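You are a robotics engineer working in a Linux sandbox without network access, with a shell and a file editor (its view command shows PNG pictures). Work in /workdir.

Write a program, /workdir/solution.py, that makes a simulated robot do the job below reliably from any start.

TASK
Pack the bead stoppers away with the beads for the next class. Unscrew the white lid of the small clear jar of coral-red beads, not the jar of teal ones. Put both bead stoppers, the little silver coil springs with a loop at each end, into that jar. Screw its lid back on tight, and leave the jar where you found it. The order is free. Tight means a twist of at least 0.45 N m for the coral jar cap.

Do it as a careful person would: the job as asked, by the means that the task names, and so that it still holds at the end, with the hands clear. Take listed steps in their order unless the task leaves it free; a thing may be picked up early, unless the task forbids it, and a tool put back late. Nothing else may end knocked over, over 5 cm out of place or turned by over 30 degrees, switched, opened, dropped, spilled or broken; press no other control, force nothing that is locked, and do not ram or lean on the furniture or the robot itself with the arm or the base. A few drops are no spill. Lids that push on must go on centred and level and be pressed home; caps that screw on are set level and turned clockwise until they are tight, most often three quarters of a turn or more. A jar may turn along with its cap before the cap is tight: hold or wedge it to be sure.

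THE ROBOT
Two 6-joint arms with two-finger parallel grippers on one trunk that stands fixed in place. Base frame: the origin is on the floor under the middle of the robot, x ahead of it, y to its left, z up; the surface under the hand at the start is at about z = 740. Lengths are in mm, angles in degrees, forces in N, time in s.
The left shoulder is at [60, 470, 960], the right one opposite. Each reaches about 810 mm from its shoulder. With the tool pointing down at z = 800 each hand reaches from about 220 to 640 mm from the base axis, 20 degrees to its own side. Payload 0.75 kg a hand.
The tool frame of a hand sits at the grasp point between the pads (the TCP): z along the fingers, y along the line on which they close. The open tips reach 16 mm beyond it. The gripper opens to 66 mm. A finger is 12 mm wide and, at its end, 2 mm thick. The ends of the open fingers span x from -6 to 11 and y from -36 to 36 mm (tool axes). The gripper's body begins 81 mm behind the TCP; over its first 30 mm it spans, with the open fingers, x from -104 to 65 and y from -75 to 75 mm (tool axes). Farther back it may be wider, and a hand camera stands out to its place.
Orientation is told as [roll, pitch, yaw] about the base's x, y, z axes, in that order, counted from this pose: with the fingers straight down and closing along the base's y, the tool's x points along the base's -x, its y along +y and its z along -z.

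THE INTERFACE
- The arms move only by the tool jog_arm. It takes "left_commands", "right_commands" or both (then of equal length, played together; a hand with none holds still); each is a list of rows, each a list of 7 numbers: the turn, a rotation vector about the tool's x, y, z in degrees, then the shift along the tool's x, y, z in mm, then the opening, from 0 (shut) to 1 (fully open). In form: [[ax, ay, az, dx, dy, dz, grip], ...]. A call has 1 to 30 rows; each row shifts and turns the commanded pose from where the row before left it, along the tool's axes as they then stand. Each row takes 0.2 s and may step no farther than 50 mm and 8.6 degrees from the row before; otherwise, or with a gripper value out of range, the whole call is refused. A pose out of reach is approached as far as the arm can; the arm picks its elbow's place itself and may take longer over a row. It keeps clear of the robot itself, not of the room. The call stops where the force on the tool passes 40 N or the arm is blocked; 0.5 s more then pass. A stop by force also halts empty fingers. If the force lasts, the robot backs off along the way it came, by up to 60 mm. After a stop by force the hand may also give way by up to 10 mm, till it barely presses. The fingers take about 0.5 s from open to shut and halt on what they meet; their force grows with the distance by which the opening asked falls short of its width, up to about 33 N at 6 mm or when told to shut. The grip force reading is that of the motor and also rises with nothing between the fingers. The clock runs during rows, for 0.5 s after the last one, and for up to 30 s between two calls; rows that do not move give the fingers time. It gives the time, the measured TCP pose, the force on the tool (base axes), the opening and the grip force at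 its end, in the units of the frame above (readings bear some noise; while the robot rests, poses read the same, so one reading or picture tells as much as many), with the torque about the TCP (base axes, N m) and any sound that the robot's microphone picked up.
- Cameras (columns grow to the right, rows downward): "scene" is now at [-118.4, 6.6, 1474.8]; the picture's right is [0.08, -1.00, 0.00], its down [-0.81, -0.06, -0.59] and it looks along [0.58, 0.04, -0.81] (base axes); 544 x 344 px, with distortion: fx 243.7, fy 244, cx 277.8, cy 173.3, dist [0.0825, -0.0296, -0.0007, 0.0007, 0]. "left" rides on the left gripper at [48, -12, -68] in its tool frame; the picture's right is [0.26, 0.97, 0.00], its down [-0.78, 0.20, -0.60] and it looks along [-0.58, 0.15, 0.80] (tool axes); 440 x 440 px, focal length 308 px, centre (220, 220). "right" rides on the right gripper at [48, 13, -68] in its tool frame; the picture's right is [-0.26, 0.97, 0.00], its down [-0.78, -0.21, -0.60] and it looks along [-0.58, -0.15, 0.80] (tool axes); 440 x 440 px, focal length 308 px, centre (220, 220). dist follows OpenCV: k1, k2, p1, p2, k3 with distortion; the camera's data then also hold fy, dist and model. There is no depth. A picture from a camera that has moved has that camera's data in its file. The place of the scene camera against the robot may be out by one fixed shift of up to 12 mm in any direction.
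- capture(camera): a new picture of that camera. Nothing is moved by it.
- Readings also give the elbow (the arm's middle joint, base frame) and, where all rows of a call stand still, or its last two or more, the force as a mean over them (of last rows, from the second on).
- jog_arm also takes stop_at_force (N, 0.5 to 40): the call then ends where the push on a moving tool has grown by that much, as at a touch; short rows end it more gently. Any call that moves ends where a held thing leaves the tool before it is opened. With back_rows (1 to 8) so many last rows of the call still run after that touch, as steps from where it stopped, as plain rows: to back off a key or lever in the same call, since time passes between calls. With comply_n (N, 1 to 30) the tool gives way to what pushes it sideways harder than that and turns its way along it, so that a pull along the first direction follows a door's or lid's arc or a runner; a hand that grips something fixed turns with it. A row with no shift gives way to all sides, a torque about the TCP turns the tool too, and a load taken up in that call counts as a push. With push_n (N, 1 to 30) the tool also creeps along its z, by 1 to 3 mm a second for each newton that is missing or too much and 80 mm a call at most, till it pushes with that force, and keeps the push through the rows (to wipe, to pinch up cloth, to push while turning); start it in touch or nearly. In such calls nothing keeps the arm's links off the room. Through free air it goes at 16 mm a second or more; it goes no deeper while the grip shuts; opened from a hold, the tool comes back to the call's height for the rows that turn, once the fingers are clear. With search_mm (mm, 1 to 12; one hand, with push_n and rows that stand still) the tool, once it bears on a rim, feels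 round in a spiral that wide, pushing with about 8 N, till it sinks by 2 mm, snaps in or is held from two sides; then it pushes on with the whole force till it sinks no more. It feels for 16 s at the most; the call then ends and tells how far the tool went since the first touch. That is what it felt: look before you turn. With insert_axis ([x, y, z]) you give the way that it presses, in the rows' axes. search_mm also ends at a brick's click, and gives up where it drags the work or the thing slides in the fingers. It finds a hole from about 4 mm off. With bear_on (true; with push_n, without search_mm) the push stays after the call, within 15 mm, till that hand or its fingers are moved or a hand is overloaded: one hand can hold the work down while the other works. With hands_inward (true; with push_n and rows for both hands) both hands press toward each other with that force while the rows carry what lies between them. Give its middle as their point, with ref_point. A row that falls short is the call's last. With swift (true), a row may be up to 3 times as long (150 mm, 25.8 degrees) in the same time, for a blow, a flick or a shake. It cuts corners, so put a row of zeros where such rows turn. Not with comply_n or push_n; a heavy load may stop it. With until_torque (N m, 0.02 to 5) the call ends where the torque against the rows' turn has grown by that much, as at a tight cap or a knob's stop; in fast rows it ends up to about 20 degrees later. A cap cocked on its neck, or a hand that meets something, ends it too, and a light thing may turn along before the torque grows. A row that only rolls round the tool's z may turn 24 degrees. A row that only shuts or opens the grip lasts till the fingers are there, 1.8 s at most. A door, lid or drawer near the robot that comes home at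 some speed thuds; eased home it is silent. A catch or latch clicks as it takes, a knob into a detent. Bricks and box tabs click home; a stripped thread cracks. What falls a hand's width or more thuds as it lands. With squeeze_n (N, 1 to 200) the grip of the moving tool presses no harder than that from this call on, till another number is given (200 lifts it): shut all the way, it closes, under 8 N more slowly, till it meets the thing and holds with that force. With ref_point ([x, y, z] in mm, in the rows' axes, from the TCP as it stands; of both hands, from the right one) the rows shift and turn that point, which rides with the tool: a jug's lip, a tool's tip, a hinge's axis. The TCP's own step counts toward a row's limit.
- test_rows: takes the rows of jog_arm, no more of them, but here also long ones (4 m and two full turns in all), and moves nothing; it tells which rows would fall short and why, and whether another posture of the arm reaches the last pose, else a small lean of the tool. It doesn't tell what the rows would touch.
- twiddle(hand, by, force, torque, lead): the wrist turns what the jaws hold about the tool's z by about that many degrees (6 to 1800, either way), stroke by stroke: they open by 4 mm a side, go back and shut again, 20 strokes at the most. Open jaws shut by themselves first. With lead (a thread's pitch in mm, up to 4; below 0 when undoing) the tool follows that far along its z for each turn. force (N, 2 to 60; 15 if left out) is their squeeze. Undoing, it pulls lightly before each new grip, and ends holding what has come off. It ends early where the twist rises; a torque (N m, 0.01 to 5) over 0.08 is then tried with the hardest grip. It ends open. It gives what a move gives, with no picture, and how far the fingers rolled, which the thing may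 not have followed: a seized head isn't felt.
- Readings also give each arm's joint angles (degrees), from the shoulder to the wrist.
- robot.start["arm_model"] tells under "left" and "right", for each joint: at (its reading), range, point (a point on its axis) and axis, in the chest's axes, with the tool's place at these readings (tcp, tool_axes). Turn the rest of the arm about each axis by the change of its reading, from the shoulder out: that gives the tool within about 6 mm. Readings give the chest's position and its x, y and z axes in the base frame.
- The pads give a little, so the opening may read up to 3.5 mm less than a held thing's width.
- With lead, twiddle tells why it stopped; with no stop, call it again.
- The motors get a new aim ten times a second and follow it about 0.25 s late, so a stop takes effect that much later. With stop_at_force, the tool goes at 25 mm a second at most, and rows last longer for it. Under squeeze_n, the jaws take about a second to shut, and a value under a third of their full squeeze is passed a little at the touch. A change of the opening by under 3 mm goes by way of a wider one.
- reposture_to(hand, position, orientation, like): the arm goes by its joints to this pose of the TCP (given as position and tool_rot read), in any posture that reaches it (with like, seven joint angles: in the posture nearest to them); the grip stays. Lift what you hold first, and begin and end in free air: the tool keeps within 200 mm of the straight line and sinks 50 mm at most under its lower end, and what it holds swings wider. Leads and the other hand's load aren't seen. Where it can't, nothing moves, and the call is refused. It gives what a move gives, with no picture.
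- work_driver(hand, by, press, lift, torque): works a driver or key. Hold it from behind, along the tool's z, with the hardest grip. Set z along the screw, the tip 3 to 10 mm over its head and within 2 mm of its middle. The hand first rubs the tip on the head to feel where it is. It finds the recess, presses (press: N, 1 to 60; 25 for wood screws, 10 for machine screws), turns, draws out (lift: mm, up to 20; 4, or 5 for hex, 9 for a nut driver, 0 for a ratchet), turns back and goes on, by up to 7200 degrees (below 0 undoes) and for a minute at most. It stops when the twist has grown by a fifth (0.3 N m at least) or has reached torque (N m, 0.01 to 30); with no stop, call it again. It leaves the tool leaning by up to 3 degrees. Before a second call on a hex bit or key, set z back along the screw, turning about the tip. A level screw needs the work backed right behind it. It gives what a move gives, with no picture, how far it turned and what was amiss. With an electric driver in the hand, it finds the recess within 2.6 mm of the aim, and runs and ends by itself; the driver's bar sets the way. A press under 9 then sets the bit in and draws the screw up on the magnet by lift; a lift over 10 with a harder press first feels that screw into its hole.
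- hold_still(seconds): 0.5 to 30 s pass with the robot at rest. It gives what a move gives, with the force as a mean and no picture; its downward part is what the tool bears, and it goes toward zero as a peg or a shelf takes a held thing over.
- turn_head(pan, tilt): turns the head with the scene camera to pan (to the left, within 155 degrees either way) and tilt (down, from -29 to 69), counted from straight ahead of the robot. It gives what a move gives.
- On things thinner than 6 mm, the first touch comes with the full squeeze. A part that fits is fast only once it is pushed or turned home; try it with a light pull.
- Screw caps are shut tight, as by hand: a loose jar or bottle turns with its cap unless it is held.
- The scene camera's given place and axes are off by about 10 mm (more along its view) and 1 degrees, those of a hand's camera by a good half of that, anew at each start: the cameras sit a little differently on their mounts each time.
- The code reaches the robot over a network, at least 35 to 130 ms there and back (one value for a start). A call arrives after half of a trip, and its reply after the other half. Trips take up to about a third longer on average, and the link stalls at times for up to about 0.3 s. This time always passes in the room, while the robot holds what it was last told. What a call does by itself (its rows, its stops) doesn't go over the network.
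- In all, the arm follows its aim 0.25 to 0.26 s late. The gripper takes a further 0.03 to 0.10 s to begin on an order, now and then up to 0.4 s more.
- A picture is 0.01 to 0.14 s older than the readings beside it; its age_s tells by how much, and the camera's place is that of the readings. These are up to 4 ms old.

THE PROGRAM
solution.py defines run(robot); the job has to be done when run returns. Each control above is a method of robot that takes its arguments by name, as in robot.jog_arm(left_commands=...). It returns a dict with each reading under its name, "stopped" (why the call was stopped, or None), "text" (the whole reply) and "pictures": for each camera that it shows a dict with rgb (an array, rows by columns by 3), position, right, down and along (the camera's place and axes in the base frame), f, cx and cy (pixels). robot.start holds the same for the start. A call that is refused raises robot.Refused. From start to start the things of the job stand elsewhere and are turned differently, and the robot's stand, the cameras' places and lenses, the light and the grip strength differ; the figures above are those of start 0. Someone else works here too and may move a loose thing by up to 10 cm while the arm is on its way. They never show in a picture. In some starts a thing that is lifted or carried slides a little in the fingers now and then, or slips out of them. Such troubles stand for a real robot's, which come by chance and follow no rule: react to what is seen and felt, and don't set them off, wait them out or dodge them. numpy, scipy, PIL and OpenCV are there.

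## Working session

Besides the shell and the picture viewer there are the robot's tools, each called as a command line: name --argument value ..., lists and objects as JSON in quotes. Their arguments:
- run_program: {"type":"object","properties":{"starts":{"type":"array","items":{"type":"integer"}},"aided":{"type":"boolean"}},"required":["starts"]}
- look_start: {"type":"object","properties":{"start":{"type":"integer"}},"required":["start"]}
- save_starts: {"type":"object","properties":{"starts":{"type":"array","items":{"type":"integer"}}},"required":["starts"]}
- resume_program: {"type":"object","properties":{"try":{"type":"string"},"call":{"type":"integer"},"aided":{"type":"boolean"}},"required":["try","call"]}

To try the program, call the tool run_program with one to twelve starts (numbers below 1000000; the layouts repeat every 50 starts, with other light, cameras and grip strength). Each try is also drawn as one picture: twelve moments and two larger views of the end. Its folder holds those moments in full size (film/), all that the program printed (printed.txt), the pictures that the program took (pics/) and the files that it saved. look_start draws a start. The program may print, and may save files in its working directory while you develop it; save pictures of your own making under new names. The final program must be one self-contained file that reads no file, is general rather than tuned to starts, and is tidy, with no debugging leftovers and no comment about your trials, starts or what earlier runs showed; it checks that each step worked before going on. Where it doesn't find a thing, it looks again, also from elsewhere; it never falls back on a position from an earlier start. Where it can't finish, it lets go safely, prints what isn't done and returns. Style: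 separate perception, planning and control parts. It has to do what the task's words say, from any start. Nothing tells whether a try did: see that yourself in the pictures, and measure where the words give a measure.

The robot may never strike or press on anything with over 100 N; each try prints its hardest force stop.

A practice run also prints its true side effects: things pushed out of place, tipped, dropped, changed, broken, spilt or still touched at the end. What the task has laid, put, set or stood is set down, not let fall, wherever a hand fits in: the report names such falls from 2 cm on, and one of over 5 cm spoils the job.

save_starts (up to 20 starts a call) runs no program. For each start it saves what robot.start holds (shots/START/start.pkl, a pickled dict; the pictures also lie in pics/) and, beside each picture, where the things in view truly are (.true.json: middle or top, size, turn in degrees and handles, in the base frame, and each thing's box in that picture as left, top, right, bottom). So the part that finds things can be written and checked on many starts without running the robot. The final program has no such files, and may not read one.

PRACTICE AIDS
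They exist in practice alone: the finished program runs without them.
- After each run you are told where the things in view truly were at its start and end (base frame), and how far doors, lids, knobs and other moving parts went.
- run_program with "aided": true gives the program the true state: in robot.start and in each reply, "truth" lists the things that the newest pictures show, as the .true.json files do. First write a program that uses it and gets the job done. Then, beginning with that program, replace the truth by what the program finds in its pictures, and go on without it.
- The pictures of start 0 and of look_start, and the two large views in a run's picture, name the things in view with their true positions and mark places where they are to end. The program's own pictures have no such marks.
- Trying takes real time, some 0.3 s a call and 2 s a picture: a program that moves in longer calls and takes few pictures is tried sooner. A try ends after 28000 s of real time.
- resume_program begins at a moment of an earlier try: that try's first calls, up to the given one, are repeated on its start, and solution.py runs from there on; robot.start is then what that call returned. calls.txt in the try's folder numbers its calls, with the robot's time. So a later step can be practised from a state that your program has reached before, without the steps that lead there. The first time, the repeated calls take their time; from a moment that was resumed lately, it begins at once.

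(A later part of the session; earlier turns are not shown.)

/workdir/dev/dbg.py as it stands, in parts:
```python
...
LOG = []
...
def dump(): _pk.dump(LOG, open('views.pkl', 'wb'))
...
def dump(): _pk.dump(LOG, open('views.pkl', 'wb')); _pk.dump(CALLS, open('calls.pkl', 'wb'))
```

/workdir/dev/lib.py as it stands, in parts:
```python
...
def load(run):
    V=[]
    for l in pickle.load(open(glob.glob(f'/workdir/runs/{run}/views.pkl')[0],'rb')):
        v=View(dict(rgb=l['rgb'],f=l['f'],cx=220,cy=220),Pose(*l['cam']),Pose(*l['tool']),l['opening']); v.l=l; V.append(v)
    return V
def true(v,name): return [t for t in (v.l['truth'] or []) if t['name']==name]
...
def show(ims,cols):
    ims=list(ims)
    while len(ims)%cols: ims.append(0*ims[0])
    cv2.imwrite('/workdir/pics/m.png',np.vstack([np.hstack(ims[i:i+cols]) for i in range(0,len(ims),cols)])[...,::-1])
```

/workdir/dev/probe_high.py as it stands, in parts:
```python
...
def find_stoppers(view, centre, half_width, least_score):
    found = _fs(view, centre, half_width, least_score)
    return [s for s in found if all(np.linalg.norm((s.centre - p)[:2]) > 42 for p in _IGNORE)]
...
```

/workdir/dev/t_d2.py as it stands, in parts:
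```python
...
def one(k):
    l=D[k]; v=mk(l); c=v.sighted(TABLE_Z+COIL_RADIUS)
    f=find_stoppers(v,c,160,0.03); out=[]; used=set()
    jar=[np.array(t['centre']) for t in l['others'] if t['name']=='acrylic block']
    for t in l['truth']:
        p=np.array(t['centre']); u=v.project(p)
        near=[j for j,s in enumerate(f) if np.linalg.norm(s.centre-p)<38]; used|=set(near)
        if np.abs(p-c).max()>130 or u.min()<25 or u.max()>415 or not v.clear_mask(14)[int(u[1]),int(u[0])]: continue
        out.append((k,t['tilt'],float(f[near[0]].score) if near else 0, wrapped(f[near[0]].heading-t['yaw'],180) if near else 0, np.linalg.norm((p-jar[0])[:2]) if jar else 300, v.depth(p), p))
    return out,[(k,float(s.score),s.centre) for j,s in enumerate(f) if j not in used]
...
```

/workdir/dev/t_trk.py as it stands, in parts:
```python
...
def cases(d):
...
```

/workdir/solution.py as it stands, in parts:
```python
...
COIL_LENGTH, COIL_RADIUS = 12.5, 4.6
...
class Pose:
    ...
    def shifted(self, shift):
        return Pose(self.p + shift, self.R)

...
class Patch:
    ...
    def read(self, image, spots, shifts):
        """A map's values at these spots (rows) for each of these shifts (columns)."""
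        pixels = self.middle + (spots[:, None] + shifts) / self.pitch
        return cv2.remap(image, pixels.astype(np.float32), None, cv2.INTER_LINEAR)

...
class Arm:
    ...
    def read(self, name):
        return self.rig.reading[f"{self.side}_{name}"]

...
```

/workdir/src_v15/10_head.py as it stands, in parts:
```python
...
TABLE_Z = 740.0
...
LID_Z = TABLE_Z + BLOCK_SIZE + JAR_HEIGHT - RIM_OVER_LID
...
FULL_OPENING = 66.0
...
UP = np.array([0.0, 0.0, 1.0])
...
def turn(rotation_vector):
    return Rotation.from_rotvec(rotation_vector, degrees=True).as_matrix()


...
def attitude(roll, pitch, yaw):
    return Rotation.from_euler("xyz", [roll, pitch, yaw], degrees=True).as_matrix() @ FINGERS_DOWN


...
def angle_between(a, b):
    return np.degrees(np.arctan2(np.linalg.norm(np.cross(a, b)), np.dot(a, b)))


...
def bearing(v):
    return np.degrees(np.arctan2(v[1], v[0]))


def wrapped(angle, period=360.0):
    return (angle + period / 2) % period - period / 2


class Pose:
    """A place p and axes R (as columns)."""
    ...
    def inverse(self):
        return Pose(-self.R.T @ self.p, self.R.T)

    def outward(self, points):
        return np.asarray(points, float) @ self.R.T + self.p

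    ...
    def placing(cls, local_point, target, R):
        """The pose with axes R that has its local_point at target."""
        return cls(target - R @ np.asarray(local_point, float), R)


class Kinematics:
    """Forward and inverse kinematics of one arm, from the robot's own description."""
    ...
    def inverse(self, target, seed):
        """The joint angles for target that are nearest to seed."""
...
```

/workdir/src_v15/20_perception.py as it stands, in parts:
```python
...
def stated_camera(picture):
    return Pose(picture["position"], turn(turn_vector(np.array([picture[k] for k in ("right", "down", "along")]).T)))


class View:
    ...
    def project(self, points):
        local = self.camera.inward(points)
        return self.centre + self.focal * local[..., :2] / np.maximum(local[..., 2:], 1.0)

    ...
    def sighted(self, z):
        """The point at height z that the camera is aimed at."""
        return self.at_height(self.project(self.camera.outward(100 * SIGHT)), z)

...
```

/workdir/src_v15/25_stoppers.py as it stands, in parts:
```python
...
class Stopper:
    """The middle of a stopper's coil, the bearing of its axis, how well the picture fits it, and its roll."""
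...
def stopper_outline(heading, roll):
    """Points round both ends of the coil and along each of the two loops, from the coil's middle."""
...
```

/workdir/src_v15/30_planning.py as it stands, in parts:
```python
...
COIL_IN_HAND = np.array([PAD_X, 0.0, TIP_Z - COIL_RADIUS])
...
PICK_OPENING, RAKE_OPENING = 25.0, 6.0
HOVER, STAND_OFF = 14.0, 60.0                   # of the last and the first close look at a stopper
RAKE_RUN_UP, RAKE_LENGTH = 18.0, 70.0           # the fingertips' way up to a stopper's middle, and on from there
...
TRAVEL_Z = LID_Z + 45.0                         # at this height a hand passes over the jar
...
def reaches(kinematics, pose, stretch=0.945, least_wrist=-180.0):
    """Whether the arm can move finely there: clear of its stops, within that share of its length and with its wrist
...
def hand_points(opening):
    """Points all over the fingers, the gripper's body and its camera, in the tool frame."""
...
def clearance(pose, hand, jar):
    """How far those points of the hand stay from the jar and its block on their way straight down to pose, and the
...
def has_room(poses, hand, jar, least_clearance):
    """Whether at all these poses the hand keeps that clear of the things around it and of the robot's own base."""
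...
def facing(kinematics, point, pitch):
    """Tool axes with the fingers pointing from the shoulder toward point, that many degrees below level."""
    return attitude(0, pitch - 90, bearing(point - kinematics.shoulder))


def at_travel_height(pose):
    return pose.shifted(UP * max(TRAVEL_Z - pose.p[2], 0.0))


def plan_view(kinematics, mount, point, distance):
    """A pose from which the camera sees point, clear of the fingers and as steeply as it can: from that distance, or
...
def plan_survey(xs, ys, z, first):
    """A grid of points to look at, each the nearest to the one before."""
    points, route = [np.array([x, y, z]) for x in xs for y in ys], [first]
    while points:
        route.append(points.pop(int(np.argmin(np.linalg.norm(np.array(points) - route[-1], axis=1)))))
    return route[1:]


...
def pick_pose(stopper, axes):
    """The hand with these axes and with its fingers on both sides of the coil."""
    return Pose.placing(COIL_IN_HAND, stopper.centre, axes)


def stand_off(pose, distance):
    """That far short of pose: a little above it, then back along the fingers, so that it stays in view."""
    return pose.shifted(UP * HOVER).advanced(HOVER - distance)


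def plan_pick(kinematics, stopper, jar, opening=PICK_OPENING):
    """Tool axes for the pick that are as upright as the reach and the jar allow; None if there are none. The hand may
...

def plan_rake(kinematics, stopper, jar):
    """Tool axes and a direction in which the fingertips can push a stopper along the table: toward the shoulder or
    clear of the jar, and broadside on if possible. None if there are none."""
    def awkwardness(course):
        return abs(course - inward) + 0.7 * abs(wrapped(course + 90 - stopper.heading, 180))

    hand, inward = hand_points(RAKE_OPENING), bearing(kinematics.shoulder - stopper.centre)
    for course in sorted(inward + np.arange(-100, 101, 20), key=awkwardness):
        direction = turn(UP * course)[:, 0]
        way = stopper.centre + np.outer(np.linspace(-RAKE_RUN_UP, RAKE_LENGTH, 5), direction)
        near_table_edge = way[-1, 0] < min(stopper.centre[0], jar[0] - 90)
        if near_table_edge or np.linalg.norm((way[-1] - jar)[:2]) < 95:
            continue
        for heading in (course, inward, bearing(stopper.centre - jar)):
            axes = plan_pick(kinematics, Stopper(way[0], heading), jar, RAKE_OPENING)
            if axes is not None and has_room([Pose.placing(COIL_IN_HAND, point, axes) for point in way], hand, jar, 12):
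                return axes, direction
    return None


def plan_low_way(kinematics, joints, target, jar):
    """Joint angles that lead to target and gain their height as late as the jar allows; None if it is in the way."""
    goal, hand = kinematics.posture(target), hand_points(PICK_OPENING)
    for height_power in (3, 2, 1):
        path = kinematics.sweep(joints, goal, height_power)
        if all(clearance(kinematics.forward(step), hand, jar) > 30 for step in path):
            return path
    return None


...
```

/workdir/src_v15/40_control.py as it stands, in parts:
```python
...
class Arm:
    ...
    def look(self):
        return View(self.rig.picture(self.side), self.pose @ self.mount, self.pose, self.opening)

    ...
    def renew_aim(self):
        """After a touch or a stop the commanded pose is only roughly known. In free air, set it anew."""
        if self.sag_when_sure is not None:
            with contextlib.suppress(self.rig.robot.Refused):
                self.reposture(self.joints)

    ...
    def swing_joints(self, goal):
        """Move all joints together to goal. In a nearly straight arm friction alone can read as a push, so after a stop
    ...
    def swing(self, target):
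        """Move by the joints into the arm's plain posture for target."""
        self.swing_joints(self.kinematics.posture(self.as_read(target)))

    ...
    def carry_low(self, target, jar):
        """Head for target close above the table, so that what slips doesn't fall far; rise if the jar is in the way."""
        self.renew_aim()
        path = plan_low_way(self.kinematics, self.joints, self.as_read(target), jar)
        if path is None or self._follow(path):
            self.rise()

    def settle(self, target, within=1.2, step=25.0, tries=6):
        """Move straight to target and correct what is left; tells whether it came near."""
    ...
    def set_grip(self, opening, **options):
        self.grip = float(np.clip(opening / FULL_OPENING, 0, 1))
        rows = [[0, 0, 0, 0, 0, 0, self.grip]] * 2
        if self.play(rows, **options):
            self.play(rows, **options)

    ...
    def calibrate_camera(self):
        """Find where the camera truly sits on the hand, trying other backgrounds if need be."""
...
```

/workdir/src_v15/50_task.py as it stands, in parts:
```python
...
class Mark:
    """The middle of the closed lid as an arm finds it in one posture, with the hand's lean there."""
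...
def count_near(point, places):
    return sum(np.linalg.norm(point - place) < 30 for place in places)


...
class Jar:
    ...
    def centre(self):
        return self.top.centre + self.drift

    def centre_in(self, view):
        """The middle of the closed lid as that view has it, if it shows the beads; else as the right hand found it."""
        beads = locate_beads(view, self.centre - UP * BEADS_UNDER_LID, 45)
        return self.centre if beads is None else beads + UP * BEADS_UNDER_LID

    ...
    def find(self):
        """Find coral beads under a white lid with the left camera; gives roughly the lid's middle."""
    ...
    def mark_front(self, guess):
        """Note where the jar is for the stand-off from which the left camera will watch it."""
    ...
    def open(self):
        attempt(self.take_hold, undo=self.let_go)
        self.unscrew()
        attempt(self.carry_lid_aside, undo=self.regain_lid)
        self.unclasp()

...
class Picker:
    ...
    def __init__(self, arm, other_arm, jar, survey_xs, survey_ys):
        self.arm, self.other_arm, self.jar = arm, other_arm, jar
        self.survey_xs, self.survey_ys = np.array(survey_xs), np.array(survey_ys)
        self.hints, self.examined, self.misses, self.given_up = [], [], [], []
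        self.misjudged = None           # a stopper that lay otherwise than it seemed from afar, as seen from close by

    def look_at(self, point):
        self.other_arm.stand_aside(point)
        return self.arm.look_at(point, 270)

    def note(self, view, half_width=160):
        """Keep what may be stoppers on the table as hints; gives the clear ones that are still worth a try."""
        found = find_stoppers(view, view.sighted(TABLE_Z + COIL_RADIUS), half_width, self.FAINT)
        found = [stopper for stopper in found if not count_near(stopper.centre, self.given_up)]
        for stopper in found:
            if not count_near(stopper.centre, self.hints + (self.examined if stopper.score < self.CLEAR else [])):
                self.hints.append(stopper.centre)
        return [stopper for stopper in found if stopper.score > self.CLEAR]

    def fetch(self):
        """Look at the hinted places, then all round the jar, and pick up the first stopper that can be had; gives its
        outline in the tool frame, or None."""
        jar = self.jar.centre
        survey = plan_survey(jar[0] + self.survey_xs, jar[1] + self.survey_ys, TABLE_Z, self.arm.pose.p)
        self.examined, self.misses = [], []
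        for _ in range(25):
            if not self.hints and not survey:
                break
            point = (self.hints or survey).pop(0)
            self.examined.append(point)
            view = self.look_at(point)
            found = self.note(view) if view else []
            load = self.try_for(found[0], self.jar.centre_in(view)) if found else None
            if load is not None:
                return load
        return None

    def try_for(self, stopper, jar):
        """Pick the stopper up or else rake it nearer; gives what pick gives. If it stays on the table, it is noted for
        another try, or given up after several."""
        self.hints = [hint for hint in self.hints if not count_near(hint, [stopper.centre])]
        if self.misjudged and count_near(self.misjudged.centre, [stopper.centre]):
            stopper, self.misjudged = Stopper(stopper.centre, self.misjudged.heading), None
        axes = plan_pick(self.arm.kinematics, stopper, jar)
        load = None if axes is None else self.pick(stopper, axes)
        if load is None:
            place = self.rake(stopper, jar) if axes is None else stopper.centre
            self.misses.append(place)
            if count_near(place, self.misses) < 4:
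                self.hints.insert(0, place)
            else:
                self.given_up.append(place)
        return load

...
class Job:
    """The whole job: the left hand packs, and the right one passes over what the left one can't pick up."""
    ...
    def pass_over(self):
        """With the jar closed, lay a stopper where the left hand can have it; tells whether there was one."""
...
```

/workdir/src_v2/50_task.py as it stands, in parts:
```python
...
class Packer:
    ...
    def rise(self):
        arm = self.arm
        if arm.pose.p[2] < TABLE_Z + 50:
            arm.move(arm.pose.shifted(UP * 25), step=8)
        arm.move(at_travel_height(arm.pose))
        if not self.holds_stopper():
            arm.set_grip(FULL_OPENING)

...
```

View /workdir/pics/m.png

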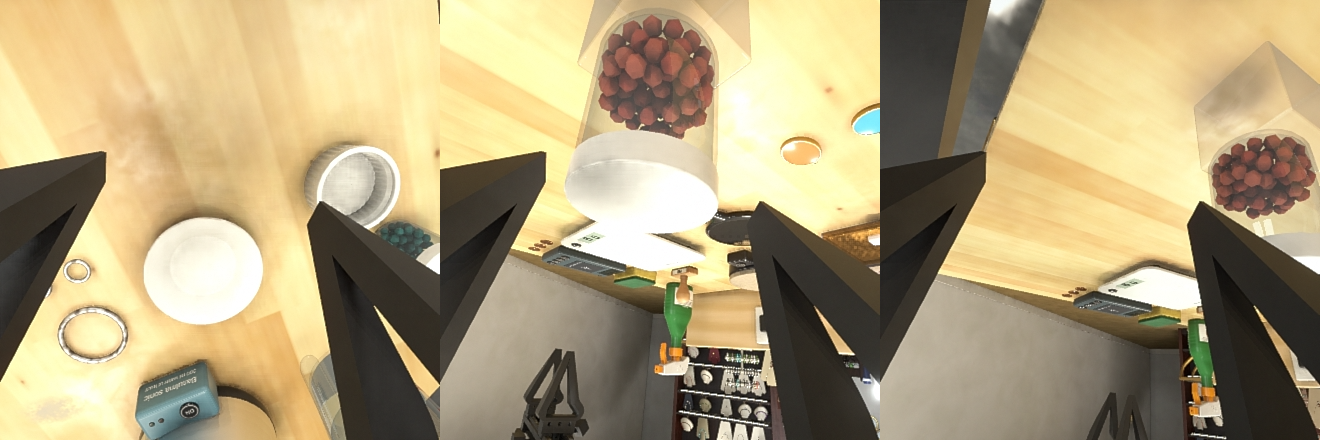

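```bash
cd /workdir && grep -n "TRAVEL_Z\|plan_view\|look_at(" src/*.py | cut -c1-170; cat dev/probe_rake.py dev/probe_state.py | head -70; cd dev; python3 - <<'E'
from lib import *
S=pickle.load(open('/workdir/shots/0/start.pkl','rb')); K={s:Kinematics(S,s) for s in ('left','right')}
M={s:Pose(S[s+'_position'],attitude(*S[s+'_tool_rot'])).inverse()@stated_camera(S['pictures'][s]) for s in K}
L=pickle.load(open('layouts.pkl','rb')); J=sorted({tuple(np.array(v[0])[:2]) for v in L.values()}); print(J)
for j in J:
    j=np.r_[j,LID_Z]
    f=plan_view(K['left'],M['left'],j-UP*30,200); g=plan_view(K['left'],M['left'],j-UP*20,230)
    print(j[:2],'front',f.p-[*j[:2],0],'find',g.p-[*j[:2],0])
    print('    survey',[(None if p is None else (p.p-[*j[:2],0]).round().astype(int).tolist()) for p in (plan_view(K['left'],M['left'],np.array([j[0]+x,j[1]+y,TABLE_Z]),270) for x in (-70,80) for y in (200,40,-120))])
E
```

```text
src/30_planning.py:16:TRAVEL_Z = LID_Z + 45.0                         # at this height a hand passes over the jar
src/30_planning.py:66:    return pose.shifted(UP * max(TRAVEL_Z - pose.p[2], 0.0))
src/30_planning.py:69:def plan_view(kinematics, mount, point, distance):
src/30_planning.py:76:        pose = pose.shifted(ray * max(TRAVEL_Z - 10 - pose.p[2], 0.0) / ray[2])
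src/40_control.py:82:    def look_at(self, point, distance):
src/40_control.py:84:        pose = plan_view(self.kinematics, self.mount, point, distance)
src/40_control.py:207:    def rise(self, z=TRAVEL_Z):
src/50_task.py:98:            view = left.look_at(point, 300)
src/50_task.py:105:            view = self.left.look_at(guess - UP * 20, 230)
src/50_task.py:114:        self.front_pose = plan_view(left.kinematics, left.mount, guess - UP * 30, 200)
src/50_task.py:280:            view = right.look_at(point, 250)
src/50_task.py:499:    def look_at(self, point):
src/50_task.py:501:        return self.arm.look_at(point, 270)
src/50_task.py:523:            view = self.look_at(point)
src/50_task.py:616:        view = self.look_at(place)
src/50_task.py:701:            view = self.helper.look_at(place)


def _truth_near(p):
    T = [t for t in LOG[-1]['truth'] or [] if 'stopper' in t['name']]
    return min(T, key=lambda t: np.linalg.norm((np.array(t['centre']) - p)[:2])) if T else None
def _lay(arm, spot, axes):
    arm.rise()
    pose = pick_pose(spot, axes)
    arm.swing(at_travel_height(pose)); arm.settle(pose.shifted(UP * 28), 4)
    arm.move(pose.shifted(UP * 16), step=4, pressing=True); arm.touch_down(rows=9)
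    arm.set_grip(arm.opening + 16); arm.rise(); arm.set_grip(FULL_OPENING)
def _do(job):
    left, right, jar = job.left, job.right, job.jar
    for arm in (left, right):
        arm.renew_aim(); arm.calibrate_camera()
    job.packer.note(left.look(), half_width=220)
    c = jar.find(); jar.top = Mark(right, c)
    rng = np.random.default_rng(int(c[0] * 1000))
    job.packer.fetch(); place = job.packer.lay_down(left.kinematics.shoulder + [-300, 0, 0])
    for n in range(8):
        left.swing_joints(left.rest_joints)
        job.helper.hints, job.helper.given_up = [place], []
        if job.helper.fetch() is None: print('right has nothing'); return
        view = job.helper.look_at(c * [1, 1, 0] + [0, 60, 745]); c = jar.centre_in(view); jar.top = Mark(right, c)
        for _ in range(300):
            s = Stopper(np.r_[c[:2] + [rng.uniform(-60, 100), rng.uniform(50, 170)], 744.6], rng.uniform(0, 180))
            if plan_pick(left.kinematics, s, c) is None and plan_rake(left.kinematics, s, c) is not None:
                axes = plan_pick(right.kinematics, s, c)
                if axes is not None and clearance(pick_pose(s, axes), hand_points(35), c) > 20: break
        else: print('no place'); return
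        _lay(right, s, axes); right.swing_joints(right.rest_joints)
        view = job.packer.look_at(s.centre); t0 = _truth_near(s.centre)
        found = [f for f in job.packer.note(view) if np.linalg.norm(f.centre - s.centre) < 50]
        if not found: print('not seen'); place = s.centre; continue
        j = jar.centre_in(view); plan = plan_rake(left.kinematics, found[0], j); v0 = len(LOG)
        j0 = [t['centre'] for t in LOG[-1]['truth'] if t['name'] == 'coral bead jar']
        place = job.packer.rake(found[0], j)
        view = job.packer.look_at(place); t1 = _truth_near(place)
        j1 = [t['centre'] for t in LOG[-1]['truth'] if t['name'] == 'coral bead jar']
        if plan and t1:
            d = np.array(t1['centre']) - t0['centre']; u = plan[1]
            line = f"rake {n} at {(np.array(t0['centre']) - j0[0])[:2].round()} sl {np.degrees(np.arcsin(-plan[0][2, 0])):.0f} hand {wrapped(bearing(plan[0][:, 1]) + 90 - bearing(u), 180):.0f} mis {wrapped(t0['yaw'] + 90 - bearing(u), 180):.0f} went {d @ u:.0f} side {np.cross(u, d)[2]:.0f} mis {wrapped(t1['yaw'] + 90 - bearing(u), 180):.0f} t{t1['tilt']} jar {np.linalg.norm(np.subtract(j1[0], j0[0])) if j1 else -1:.0f} v{v0}"
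        else: line = f'rake {n} no plan or not in view'
        print(line); note('## OUTCOME', line)
        if t1: place = np.array(t1['centre'], float)
Job.do = _do
def run(robot):
    s = robot.start
    print(s.get("stopped"), s["left_position"], s["left_tool_rot"], s["left_opening"], s["left_ft_force"], s["left_joint angles"])
[(np.float64(350.0), np.float64(-200.0)), (np.float64(350.0), np.float64(-150.0)), (np.float64(350.0), np.float64(-100.0)), (np.float64(400.0), np.float64(-200.0)), (np.float64(400.0), np.float64(-150.0)), (np.float64(400.0), np.float64(-100.0)), (np.float64(450.0), np.float64(-200.0)), (np.float64(450.0), np.float64(-150.0)), (np.float64(450.0), np.float64(-100.0))]
[ 350. -200.] front [-39.1  71.3 927.1] find [-51.1  91.7 955.5]
    survey [[-92, 212, 927], [-111, 114, 909], [-137, 47, 904], [36, 232, 921], [4, 137, 904], [-33, 68, 904]]
[ 350. -150.] front [-37.8  63.  933.9] find [-45.3  72.1 972.1]
    survey [[-84, 197, 928], [-108, 98, 916], [-129, 17, 904], [45, 218, 925], [14, 116, 904], [-18, 32, 904]]
[ 350. -100.] front [-31.9  46.1 945.1] find [-42.7  60.8 979. ]
    survey [[-76, 182, 928], [-103, 83, 921], [-122, -8, 904], [56, 204, 927], [21, 100, 909], [-6, 2, 904]]
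[ 400. -200.] front [-46.7  75.3 919.7] find [-56.6  88.5 955.5]
    survey [[-101, 224, 925], [-123, 126, 904], [-147, 43, 904], [24, 241, 916], [-17, 154, 904], [-70, 104, 904]]
[ 400. -150.] front [-41.7  60.4 933.9] find [-54.8  78.1 964.2]
    survey [[-84, 195, 928], [-118, 109, 909], [-137, 13, 904], [33, 227, 921], [-5, 130, 904], [-47, 58, 904]]
[ 400. -100.] front [-39.5  51.6 939.9] find [-52.3  67.2 972.1]
    survey [[-74, 181, 928], [-107, 80, 921], [-129, -12, 904], [43, 213, 925], [6, 109, 904], [-30, 23, 904]]
[ 450. -200.] front [-54.3  78.3 911.7] find [-66.1  92.7 946. ]
    survey [[-111, 235, 921], [-128, 122, 904], [-173, 73, 904], [11, 249, 909], [-23, 148, 904], [-80, 97, 904]]
[ 450. -150.] front [-49.5  64.5 927.1] find [-64.5  82.9 955.5]
    survey [[-94, 207, 927], [-123, 106, 909], [-159, 37, 904], [20, 235, 916], [-9, 125, 904], [-56, 52, 904]]
[ 450. -100.] front [-47.5  56.  933.9] find [-62.2  72.4 964.2]
    survey [[-83, 193, 928], [-117, 91, 916], [-148, 7, 904], [30, 221, 921], [-13, 121, 904], [-37, 17, 904]]
```

```bash
cd /workdir && cp -r src src_v15b 2>/dev/null; cd dev && cat > t_block.py <<'E'
from lib import *
from multiprocessing import Pool
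from collections import Counter
S=pickle.load(open('/workdir/shots/0/start.pkl','rb')); K={s:Kinematics(S,s) for s in ('left','right')}
rng=np.random.default_rng(1); cases=[]
while len(cases)<160:
    a=rng.uniform(0,360) if rng.random()<0.3 else rng.normal(120,40); r=rng.uniform(34,72); h=rng.uniform(0,360)
    p=r*np.array([np.cos(np.radians(a)),np.sin(np.radians(a))])
    c,l=stopper_outline(round(h),15.0); pts=np.vstack([c,*l])[:,:2]+p
    gap=np.linalg.norm(np.maximum(np.abs(pts)-30,0),axis=1).min()
    if 0.3<gap<18: cases.append((np.array([rng.choice([350,400,450]),rng.choice([-100,-150,-200]),869.5]),p,round(h)))
def one(c):
    j,p,h=c; s=Stopper(np.r_[j[:2]+p,744.6],h); t=time.time()
    for side in ('left','right'):
        for name,f in (('pick',plan_pick),('rake',plan_rake)):
            if f(K[side],s,j) is not None: return name+side,time.time()-t
    return None,time.time()-t
if __name__=='__main__':
    with Pool(2) as P: R=P.map(one,cases)
    print(Counter(r[0] for r in R),'time max',max(r[1] for r in R))
    bad=[c for c,r in zip(cases,R) if r[0] is None]
    pickle.dump(bad,open(sys.argv[1],'wb'))
    for j,p,h in bad[:int(sys.argv[2])]: print(j[:2],p,h)
E
time python3 t_block.py bad2.pkl 50
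```

```text
Counter({None: 89, 'pickleft': 32, 'rakeleft': 19, 'pickright': 14, 'rakeright': 6}) time max 3.356015920639038
[ 450. -100.] [60.3 12.3] 195
[ 400. -150.] [ 52.7 -10.1] 42
[ 450. -200.] [ 28.6 -45.1] 184
[ 450. -100.] [-37.4 -48.7] 301
[ 450. -100.] [-41.4 -49.6] 347
[ 450. -100.] [-15.6  47.6] 212
[ 400. -150.] [-3.9 49.9] 38
[ 450. -200.] [26.7 52.4] 155
[ 350. -100.] [43.2 -1. ] 92
[ 450. -100.] [35.8 39.4] 283
[ 350. -200.] [ 5.1 48.6] 83
[ 400. -150.] [47.6 32.7] 250
[ 450. -100.] [-31.7  42.2] 350
[ 450. -150.] [-10.3  49.9] 134
[ 450. -200.] [ 9.5 54.5] 140
[ 350. -100.] [-60.2 -14.1] 217
[ 350. -200.] [-25.4 -49.6] 57
[ 350. -200.] [-49.8 -11.8] 345
[ 400. -200.] [-25.1  38.6] 8
[ 400. -200.] [-49.1  -9.9] 207
[ 350. -100.] [-17.3  53.5] 24
[ 450. -100.] [-33.9  39.7] 195
[ 450. -150.] [-48.1   4.5] 224
[ 450. -100.] [-48.2   7. ] 221
[ 450. -100.] [-9.  46.5] 351
[ 350. -100.] [-42.1  34.2] 57
[ 350. -150.] [-60.6  21.8] 231
[ 400. -200.] [-52.4 -19.2] 47
[ 450. -100.] [-49.8 -23.5] 333
[ 350. -200.] [ -9.1 -48.1] 104
[ 400. -200.] [ 4.5 48.1] 164
[ 350. -150.] [-50.1 -45.3] 75
[ 350. -100.] [-32.7  37.8] 9
[ 350. -150.] [-49.   28.6] 180
[ 350. -100.] [-57.   -1.6] 262
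[ 350. -150.] [-54.  -14.4] 284
[ 400. -150.] [-25.3  47.7] 195
[ 400. -150.] [-28.8  38. ] 195
[ 350. -150.] [-18.7  40.2] 355
[ 350. -100.] [-38.1  41.6] 181
[ 450. -150.] [-50.9 -41.7] 79
[ 400. -200.] [-52.  -12.7] 285
[ 350. -100.] [38.8 32.4] 291
[ 400. -150.] [20.7 40.2] 345
[ 450. -150.] [ -7.3 -38.4] 174
[ 450. -150.] [-44.6  14.7] 40
[ 400. -200.] [ 8.5 46.4] 69
[ 400. -150.] [21.8 38.3] 348
[ 350. -100.] [-54.6  28. ] 277
[ 350. -200.] [-17.6  50.1] 28
real	1m26.142s
user	2m45.600s
sys	0m0.155s
```

```bash
cd /workdir/dev && cat > t_free3.py <<'E'
from lib import *
from multiprocessing import Pool
from collections import Counter
S=pickle.load(open('/workdir/shots/0/start.pkl','rb')); K={s:Kinematics(S,s) for s in ('left','right')}
LC=float(sys.argv[1]); SPAN=int(sys.argv[2]); STEP=int(sys.argv[3]); END=float(sys.argv[4])
def leaning(kinematics, point):
    usual = facing(kinematics, point, 55)
    choices = [attitude(0, -lean, yaw) @ turn(UP * roll) for lean, yaw, roll in itertools.product((25, 40), range(0, 360, 15), range(0, 360, 30))]
    return sorted(choices, key=lambda axes: -np.trace(axes @ usual.T))
def free(kinematics, stopper, jar):
    hand, inward = hand_points(RAKE_OPENING), bearing(kinematics.shoulder - stopper.centre)
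    def awkwardness(course):
        return abs(course - inward) + 0.7 * abs(wrapped(course + 90 - stopper.heading, 180))
    ways=[]
    for course in sorted(inward + np.arange(-SPAN, SPAN+1, STEP), key=awkwardness):
        direction = turn(UP * course)[:, 0]
        way = stopper.centre + np.outer(np.linspace(-RAKE_RUN_UP, RAKE_LENGTH, 5), direction)
        if way[-1, 0] < min(stopper.centre[0], jar[0] - 90) or np.linalg.norm((way[-1] - jar)[:2]) < END: continue
        ways.append((course,way))
    for axes in leaning(kinematics,stopper.centre):
        pose=pick_pose(stopper,axes)
        if not has_room([pose,stand_off(pose,STAND_OFF)],hand,jar,LC) or not reaches(kinematics,pose,0.97,18): continue
        for course,way in ways:
            if has_room([Pose.placing(COIL_IN_HAND,p,axes) for p in way],hand,jar,LC):
                return round(course),round(clearance(stand_off(pose,STAND_OFF),hand_points(FULL_OPENING),jar))
def one(c):
    j,p,h=c; t=time.time(); s=Stopper(np.r_[j[:2]+p,744.6],h)
    for side in K:
        r=free(K[side],s,j)
        if r: return side,r,time.time()-t
    return None,None,time.time()-t
if __name__=='__main__':
    C=pickle.load(open('bad2.pkl','rb'))
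    with Pool(2) as P: R=P.map(one,C)
    print(sys.argv[1:],Counter(r[0] for r in R),'tmax',round(max(r[2] for r in R),1),'open clearance',sorted(r[1][1] for r in R if r[1])[:8])
    if len(sys.argv)>5:
        for c,r in zip(C,R):
            if not r[0]: print(*c)
E
python3 t_free3.py 12 100 20 95; python3 t_free3.py 9 100 20 95; python3 t_free3.py 9 120 10 80;  python3 t_free3.py 7 180 10 75 v
```

```text
['12', '100', '20', '95'] Counter({None: 71, 'right': 12, 'left': 6}) tmax 2.8 open clearance [20, 21, 23, 26, 27, 27, 27, 30]
['9', '100', '20', '95'] Counter({None: 50, 'right': 21, 'left': 18}) tmax 4.0 open clearance [13, 17, 18, 19, 20, 22, 24, 25]
['9', '120', '10', '80'] Counter({'right': 34, None: 28, 'left': 27}) tmax 3.7 open clearance [13, 15, 16, 17, 17, 17, 17, 18]
['7', '180', '10', '75', 'v'] Counter({'left': 39, 'right': 37, None: 13}) tmax 1.8 open clearance [13, 13, 13, 13, 14, 14, 14, 14]
[ 450.  -100.   869.5] [60.3 12.3] 195
[ 400.  -150.   869.5] [47.6 32.7] 250
[ 350.  -100.   869.5] [-60.2 -14.1] 217
[ 350.  -200.   869.5] [-49.8 -11.8] 345
[ 350.  -100.   869.5] [-57.   -1.6] 262
[ 350.  -150.   869.5] [-54.  -14.4] 284
[ 450.  -150.   869.5] [ -7.3 -38.4] 174
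[ 400.  -150.   869.5] [21.8 38.3] 348
[ 350.  -200.   869.5] [-49.8 -22.6] 134
[ 350.  -200.   869.5] [-35.8  21.2] 95
[ 450.  -200.   869.5] [54.8 24.2] 333
[ 350.  -200.   869.5] [-50.7 -19.2] 351
[ 350.  -200.   869.5] [ 31.  -34.7] 188
```

```bash
cd /workdir/dev && cat > t_faint.py <<'E'
from lib import *
from multiprocessing import Pool
def one(run):
    out=[]
    V=load(run); J=[t['centre'] for v in V for t in true(v,'coral bead jar')]
    if not J: return out
    for i,v in enumerate(V):
        if v.l['opening']<60 or v.tool.p[2]<890 or v.tool.R[2,2]>-0.55 or i<14: continue
        c=v.sighted(744.6)
        if np.linalg.norm(c-v.camera.p)>420: continue
        T=[np.array(t['centre']) for t in true(v,'spring bead stopper')]
        F=find_stoppers(v,c,160,0.04)
        for s in F:
            real=any(np.linalg.norm((s.centre-t)[:2])<40 for t in T)
            u=v.project(s.centre).round().astype(int); im=np.pad(v.rgb.astype(np.uint8),((40,40),(40,40),(0,0)))[u[1]:u[1]+80,u[0]:u[0]+80]
            out.append((run,i,v.l['side'],real,s.score,s.centre-J[0],np.linalg.norm(s.centre-v.camera.p),np.linalg.norm(s.centre-c),im))
        out.append((run,i,v.l['side'],None,0,None,0,0,None))
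    return out
if __name__=='__main__':
    runs=[r.split('/')[-2] for r in sorted(glob.glob('/workdir/runs/068_*/views.pkl')+glob.glob('/workdir/runs/072_*/views.pkl'))]
    with Pool(2) as P: R=sum(P.map(one,runs),[])
    pickle.dump(R,open('faint.pkl','wb'))
E
time python3 t_faint.py; python3 - <<'E'
from lib import *
R=pickle.load(open('faint.pkl','rb'))
print('views',sum(r[3] is None for r in R))
T=[r for r in R if r[3]]; F=[r for r in R if r[3] is False]
print('true',len(T),np.histogram([r[4] for r in T],[.04,.048,.056,.065,.08,.1,.15,1])[0])
print('false',len(F),np.histogram([r[4] for r in F],[.04,.048,.056,.065,.08,.1,.15,1])[0])
for lo,hi in ((200,260),(260,290),(290,320),(320,360),(360,450)):
    s=[r[4] for r in T if lo<r[6]<hi]; print(lo,hi,len(s),np.percentile(s,[5,25,50])*1000 if s else '')
F=[r for r in F if r[4]>.048]
for r in F: print(r[:3],round(r[4],3),r[5][:2].round(),round(r[7]))
show([cv2.resize(r[8],None,fx=2,fy=2) for r in F if r[8].shape==(80,80,3)],8)
E
```

```text
views 380
true 354 [  5   4   8   8  35 185 109]
false 59 [45  8  6  0  0  0  0]
200 260 36 [ 54.  103.3 127.6]
260 290 237 [ 78.4 112.2 141.2]
290 320 52 [ 55.5 103.1 126. ]
320 360 22 [ 88.9 106.4 118.9]
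360 450 7 [ 88.9 105.6 117.5]
('068_start37', 41, 'left') 0.06 [ 115. -156.] 66
('068_start37', 42, 'left') 0.056 [ 113. -160.] 10
('068_start48', 45, 'left') 0.049 [ 119. -152.] 58
('072_start0', 38, 'left') 0.056 [182. 153.] 155
('072_start0', 39, 'left') 0.059 [181. 177.] 31
('072_start0', 50, 'right') 0.056 [191. 160.] 121
('072_start0', 51, 'right') 0.057 [187. 177.] 19
('072_start15', 66, 'left') 0.048 [  43. -143.] 181
('072_start31', 14, 'right') 0.063 [65. 82.] 70
('072_start38', 15, 'right') 0.064 [ 50. 114.] 89
('072_start38', 41, 'right') 0.05 [185. 179.] 123
('072_start38', 77, 'left') 0.049 [-29. 535.] 167
('072_start43', 15, 'left') 0.051 [205. 193.] 190
('072_start43', 46, 'left') 0.057 [-145.   13.] 79
real	6m0.997s
user	11m33.567s
sys	0m5.128s
```

View /workdir/pics/m.png

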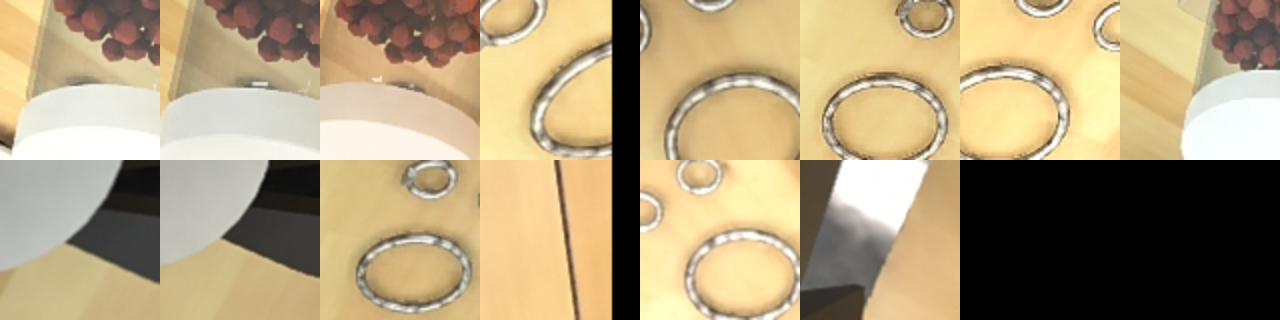

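```bash
cd /workdir && rm -rf src_v15b && python3 - <<'E'
def sub(path, old, new):
    s=open(path).read(); assert s.count(old)==1,(path,old,s.count(old)); open(path,'w').write(s.replace(old,new))
P='src/30_planning.py'; T='src/50_task.py'
sub(P,"TRAVEL_Z = LID_Z + 45.0                         # at this height a hand passes over the jar",
      "TRAVEL_Z = LID_Z + 55.0                         # at this height a hand passes over the jar, even if it sags")
sub(P,"max(TRAVEL_Z - 10 - pose.p[2], 0.0)","max(TRAVEL_Z - pose.p[2], 0.0)")
s=open(P).read(); a=s.index("def plan_rake("); b=s.index("def plan_low_way(")
new='''def rake_poses(stopper, axes, direction):
    """The hand along its way from short of the stopper to where it has pushed it."""
    return [pick_pose(stopper, axes).shifted(way * direction) for way in np.linspace(-RAKE_RUN_UP, RAKE_LENGTH, 5)]


def rake_directions(kinematics, stopper, jar):
    """Directions in which a stopper gets away from the jar and not toward the table's edge; first those that lead
    toward the shoulder and take it broadside on."""
    def awkwardness(course):
        return abs(course - inward) + 0.7 * abs(wrapped(course + 90 - stopper.heading, 180))

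    inward = bearing(kinematics.shoulder - stopper.centre)
    for course in sorted(inward + np.arange(-120, 121, 10), key=awkwardness):
        direction = turn(UP * course)[:, 0]
        end = stopper.centre + RAKE_LENGTH * direction
        if end[0] >= min(stopper.centre[0], jar[0] - 90) and np.linalg.norm((end - jar)[:2]) > 80:
            yield direction


def leaning_attitudes(kinematics, point):
    """Tool axes that lean far in any direction; first those that point from the shoulder toward point."""
    choices = [attitude(0, -lean, yaw) @ turn(UP * roll)
               for lean, yaw, roll in itertools.product((25, 40), range(0, 360, 15), range(0, 360, 30))]
    usual = facing(kinematics, point, 55)
    return sorted(choices, key=lambda axes: -np.trace(axes @ usual.T))


def plan_rake(kinematics, stopper, jar):
    """Tool axes and a direction in which the fingertips can push a stopper along the table; None if there are none.
    The hand stands as for a pick if there is room for that; close to the block it leans whichever way it has to."""
    hand, directions = hand_points(RAKE_OPENING), list(rake_directions(kinematics, stopper, jar))
    for direction in directions:
        for along in (direction, kinematics.shoulder - stopper.centre, stopper.centre - jar):
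            start = Stopper(stopper.centre - RAKE_RUN_UP * direction, bearing(along))
            axes = plan_pick(kinematics, start, jar, RAKE_OPENING)
            if axes is not None and has_room(rake_poses(stopper, axes, direction), hand, jar, 12):
                return axes, direction
    for axes in leaning_attitudes(kinematics, stopper.centre):
        pose = pick_pose(stopper, axes)
        if has_room([pose, stand_off(pose, STAND_OFF)], hand, jar, 9) and reaches(kinematics, pose, 0.97, 18):
            for direction in directions:
                if has_room(rake_poses(stopper, axes, direction), hand, jar, 9):
                    return axes, direction
    return None


'''
open(P,'w').write(s[:a]+new+s[b:])
sub(T,"self.hints, self.examined, self.misses, self.given_up = [], [], [], []",
      "self.hints, self.doubts, self.examined, self.misses, self.given_up = [], [], [], [], []")
s=open(T).read(); a=s.index("    def note(self, view"); b=s.index("    def try_for(")
new='''    def note(self, view, half_width=160):
        """Keep what may be stoppers on the table as hints, or as doubts if they stay faint when examined; gives those
        that are still worth a try."""
        found = find_stoppers(view, view.sighted(TABLE_Z + COIL_RADIUS), half_width, self.FAINT)
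        found = [stopper for stopper in found if not count_near(stopper.centre, self.given_up)]
        for stopper in found:
            doubtful = stopper.score < self.CLEAR and count_near(stopper.centre, self.examined)
            places = self.doubts if doubtful else self.hints
            if not count_near(stopper.centre, places):
                places.append(stopper.centre)
        return found

    def fetch(self):
        """Look at the hinted places, then all round the jar and last at the doubtful places, and pick up the first
        stopper that can be had; gives its outline in the tool frame, or None."""
        jar = self.jar.centre
        survey = plan_survey(jar[0] + self.survey_xs, jar[1] + self.survey_ys, TABLE_Z, self.arm.pose.p)
        self.doubts, self.examined, self.misses = [], [], []
        for _ in range(30):
            places, least_score = self.hints or survey or self.doubts, self.CLEAR if survey else self.FAINT
            if not places:
                break
            self.examined.append(places.pop(0))
            view = self.look_at(self.examined[-1])
            found = self.note(view) if view else []
            if found and found[0].score > least_score:
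                load = self.try_for(found[0], self.jar.centre_in(view))
                if load is not None:
                    return load
        return None

'''
open(T,'w').write(s[:a]+new+s[b:])
E
cat build.sh; ./build.sh src/50_task.py; awk 'length>120' solution.py; cd dev; time python3 t_block.py bad3.pkl 0
```

```text
#!/bin/sh
cd /workdir; cat src/10_head.py src/20_perception.py src/25_stoppers.py src/30_planning.py src/40_control.py "$@" > solution.py; python3 -m py_compile solution.py && wc -l solution.py
1937 solution.py
Counter({'rakeleft': 54, 'rakeright': 34, 'pickleft': 32, None: 28, 'pickright': 12}) time max 12.10339093208313
real	4m4.751s
user	7m42.406s
sys	0m0.148s
```

```bash
cd /workdir && md5sum solution.py final_v15.py && diff -r src src_v15 | head -130
```

```text
bf9c4f00f33dd46777414bfe92498e76  solution.py
53a07e30d8079a1bf0f209515440458f  final_v15.py
diff -r src/30_planning.py src_v15/30_planning.py
16c16
< TRAVEL_Z = LID_Z + 55.0                         # at this height a hand passes over the jar, even if it sags
---
> TRAVEL_Z = LID_Z + 45.0                         # at this height a hand passes over the jar
76c76
<         pose = pose.shifted(ray * max(TRAVEL_Z - pose.p[2], 0.0) / ray[2])
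---
>         pose = pose.shifted(ray * max(TRAVEL_Z - 10 - pose.p[2], 0.0) / ray[2])
144,151c144,146
< def rake_poses(stopper, axes, direction):
<     """The hand along its way from short of the stopper to where it has pushed it."""
<     return [pick_pose(stopper, axes).shifted(way * direction) for way in np.linspace(-RAKE_RUN_UP, RAKE_LENGTH, 5)]
< 
< 
< def rake_directions(kinematics, stopper, jar):
<     """Directions in which a stopper gets away from the jar and not toward the table's edge; first those that lead
<     toward the shoulder and take it broadside on."""
---
> def plan_rake(kinematics, stopper, jar):
>     """Tool axes and a direction in which the fingertips can push a stopper along the table: toward the shoulder or
>     clear of the jar, and broadside on if possible. None if there are none."""
155,156c150,151
<     inward = bearing(kinematics.shoulder - stopper.centre)
<     for course in sorted(inward + np.arange(-120, 121, 10), key=awkwardness):
---
>     hand, inward = hand_points(RAKE_OPENING), bearing(kinematics.shoulder - stopper.centre)
>     for course in sorted(inward + np.arange(-100, 101, 20), key=awkwardness):
158,179c153,159
<         end = stopper.centre + RAKE_LENGTH * direction
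<         if end[0] >= min(stopper.centre[0], jar[0] - 90) and np.linalg.norm((end - jar)[:2]) > 80:
<             yield direction
< 
< 
< def leaning_attitudes(kinematics, point):
<     """Tool axes that lean far in any direction; first those that point from the shoulder toward point."""
<     choices = [attitude(0, -lean, yaw) @ turn(UP * roll)
<                for lean, yaw, roll in itertools.product((25, 40), range(0, 360, 15), range(0, 360, 30))]
<     usual = facing(kinematics, point, 55)
<     return sorted(choices, key=lambda axes: -np.trace(axes @ usual.T))
< 
< 
< def plan_rake(kinematics, stopper, jar):
<     """Tool axes and a direction in which the fingertips can push a stopper along the table; None if there are none.
<     The hand stands as for a pick if there is room for that; close to the block it leans whichever way it has to."""
<     hand, directions = hand_points(RAKE_OPENING), list(rake_directions(kinematics, stopper, jar))
<     for direction in directions:
<         for along in (direction, kinematics.shoulder - stopper.centre, stopper.centre - jar):
<             start = Stopper(stopper.centre - RAKE_RUN_UP * direction, bearing(along))
<             axes = plan_pick(kinematics, start, jar, RAKE_OPENING)
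<             if axes is not None and has_room(rake_poses(stopper, axes, direction), hand, jar, 12):
---
>         way = stopper.centre + np.outer(np.linspace(-RAKE_RUN_UP, RAKE_LENGTH, 5), direction)
>         near_table_edge = way[-1, 0] < min(stopper.centre[0], jar[0] - 90)
>         if near_table_edge or np.linalg.norm((way[-1] - jar)[:2]) < 95:
>             continue
>         for heading in (course, inward, bearing(stopper.centre - jar)):
>             axes = plan_pick(kinematics, Stopper(way[0], heading), jar, RAKE_OPENING)
>             if axes is not None and has_room([Pose.placing(COIL_IN_HAND, point, axes) for point in way], hand, jar, 12):
181,186d160
<     for axes in leaning_attitudes(kinematics, stopper.centre):
<         pose = pick_pose(stopper, axes)
<         if has_room([pose, stand_off(pose, STAND_OFF)], hand, jar, 9) and reaches(kinematics, pose, 0.97, 18):
<             for direction in directions:
<                 if has_room(rake_poses(stopper, axes, direction), hand, jar, 9):
<                     return axes, direction
diff -r src/50_task.py src_v15/50_task.py
496c496
<         self.hints, self.doubts, self.examined, self.misses, self.given_up = [], [], [], [], []
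---
>         self.hints, self.examined, self.misses, self.given_up = [], [], [], []
504,505c504
<         """Keep what may be stoppers on the table as hints, or as doubts if they stay faint when examined; gives those
<         that are still worth a try."""
---
>         """Keep what may be stoppers on the table as hints; gives the clear ones that are still worth a try."""
509,513c508,510
<             doubtful = stopper.score < self.CLEAR and count_near(stopper.centre, self.examined)
<             places = self.doubts if doubtful else self.hints
<             if not count_near(stopper.centre, places):
<                 places.append(stopper.centre)
<         return found
---
>             if not count_near(stopper.centre, self.hints + (self.examined if stopper.score < self.CLEAR else [])):
>                 self.hints.append(stopper.centre)
>         return [stopper for stopper in found if stopper.score > self.CLEAR]
516,517c513,514
<         """Look at the hinted places, then all round the jar and last at the doubtful places, and pick up the first
<         stopper that can be had; gives its outline in the tool frame, or None."""
---
>         """Look at the hinted places, then all round the jar, and pick up the first stopper that can be had; gives its
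>         outline in the tool frame, or None."""
520,523c517,519
<         self.doubts, self.examined, self.misses = [], [], []
<         for _ in range(30):
<             places, least_score = self.hints or survey or self.doubts, self.CLEAR if survey else self.FAINT
<             if not places:
---
>         self.examined, self.misses = [], []
>         for _ in range(25):
>             if not self.hints and not survey:
525,526c521,523
<             self.examined.append(places.pop(0))
<             view = self.look_at(self.examined[-1])
---
>             point = (self.hints or survey).pop(0)
>             self.examined.append(point)
>             view = self.look_at(point)
528,531c525,527
<             if found and found[0].score > least_score:
<                 load = self.try_for(found[0], self.jar.centre_in(view))
<                 if load is not None:
<                     return load
---
>             load = self.try_for(found[0], self.jar.centre_in(view)) if found else None
>             if load is not None:
>                 return load
```

```bash
cd /workdir && cat > dev/probe_block.py <<'E'


_IGNORE = []
_fs = find_stoppers
def find_stoppers(view, centre, half_width, least_score):
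    found = _fs(view, centre, half_width, least_score)
    return [s for s in found if all(np.linalg.norm((s.centre - p)[:2]) > 42 for p in _IGNORE)]
_pr = plan_rake
def plan_rake(k, s, j):
    r = _pr(k, s, j)
    note('   plan_rake', (s.centre - j)[:2], r and f"course {bearing(r[1]):.0f} lean {angle_between(r[0][:, 2], -UP):.0f} to {bearing(r[0][:, 2]):.0f} clear {min(clearance(p, hand_points(RAKE_OPENING), j) for p in rake_poses(s, *r)):.0f}")
    return r
def _seen(v0):
    return [t for l in LOG[v0:] for t in l['truth'] or [] if 'stopper' in t['name'] and all(np.linalg.norm((np.array(t['centre']) - p)[:2]) > 3 for p in _IGNORE)]
def _true(name):
    t = [t for l in LOG for t in l['truth'] or [] if t['name'] == name][-1]
    return np.r_[t['centre'][:2], t['yaw']]
def _lay_near(job, load, rng):
    left = job.left
    left.carry_low(job.jar.front_pose, job.jar.centre); left.swing(job.jar.front_pose)
    c = job.jar.centre_in(left.look()); hand = hand_points(26)
    choices = leaning_attitudes(left.kinematics, c)[:200]
    for _ in range(20000):
        a, r = np.radians(rng.normal(115, 40)), rng.uniform(38, 62)
        axes = choices[rng.integers(len(choices))]
        s = Stopper(np.r_[c[:2] + r * np.array([np.cos(a), np.sin(a)]), 744.6], bearing(axes[:, 0]))
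        pose = pick_pose(s, axes).shifted(UP * 22)
        gap = np.linalg.norm(np.maximum(np.abs((pose.outward(load) - c)[:, :2]) - 30, 0), axis=1).min()
        if 2 < gap < 11 and has_room([pose], hand, c, 9) and reaches(left.kinematics, pose, 0.97, 18) and plan_pick(left.kinematics, s, c) is None: break
    left.swing(at_travel_height(pose)); left.settle(pose.shifted(UP * 40), 4); left.settle(pose, 2.5, step=8, tries=3)
    left.set_grip(26); left.rise(); left.set_grip(FULL_OPENING)
    return s.centre
def _do(job):
    left, right, jar = job.left, job.right, job.jar
    for arm in (left, right):
        arm.renew_aim(); arm.calibrate_camera()
    job.packer.note(left.look(), half_width=220)
    c = jar.find(); jar.top = Mark(right, c); jar.mark_front(c)
    rng = np.random.default_rng(int(c[0] * 1000))
    load = job.packer.fetch()
    firsts = [np.array(t['centre']) for t in _seen(0)]
    _IGNORE[:] = [p for p in firsts if np.linalg.norm((p - left.pose.p)[:2]) > 25][:1]
    spare = list(_IGNORE)
    for n in range(5):
        if load is None: break
        at = _lay_near(job, load, rng)
        for p in (job.packer, job.helper): p.hints, p.examined, p.given_up, p.misjudged = [], [], [], None
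        v0 = len(LOG); left.swing(jar.front_pose); left.look(); j0, b0 = _true('coral bead jar'), _true('acrylic block')
        note('## DROP', n, at)
        job.packer.hints = [at]
        load, how = job.packer.fetch(), 'left'
        if load is None:
            how = 'right'
            if job.pass_over(): load = job.packer.fetch()
        seen = _seen(v0)
        line = f"case {n} {seen and ((np.array(seen[0]['centre'])[:2] - b0[:2]).round().astype(int).tolist(), int(seen[0]['yaw']), seen[0]['tilt'])} {how if load is not None else 'LOST'} views {v0}+{len(LOG) - v0} jar {_true('coral bead jar') - j0} block {_true('acrylic block') - b0}"
        note('## OUTCOME', line); print(line)
        if load is None and spare:
            _IGNORE[:] = [np.array(seen[-1]['centre'])] if seen else []
            right.swing_joints(right.rest_joints)
            job.packer.hints, job.packer.given_up, spare = spare, [], []
            load = job.packer.fetch()
Job.do = _do
E
./build.sh src/50_task.py dev/dbg.py dev/trace.py dev/probe_block.py; python3 -c "
import pickle,numpy as np
L=pickle.load(open('dev/layouts.pkl','rb'))
from collections import defaultdict
d=defaultdict(list)
for k,v in L.items(): d[tuple(int(x) for x in np.array(v[0])[:2])].append(k)
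for k in sorted(d): print(k,d[k])"
```

```text
2090 solution.py
(350, -200) [39, 24, 1, 43]
(350, -150) [3, 5, 19, 30, 0, 34, 40, 45]
(350, -100) [13, 29, 7]
(400, -200) [35, 25, 6, 20, 47, 46]
(400, -150) [23, 17, 27, 9, 11, 22, 10, 12, 48]
(400, -100) [21, 2, 15, 32, 28]
(450, -200) [33, 8, 14, 36, 16, 38]
(450, -150) [26, 31, 37, 4, 41]
(450, -100) [18]
```

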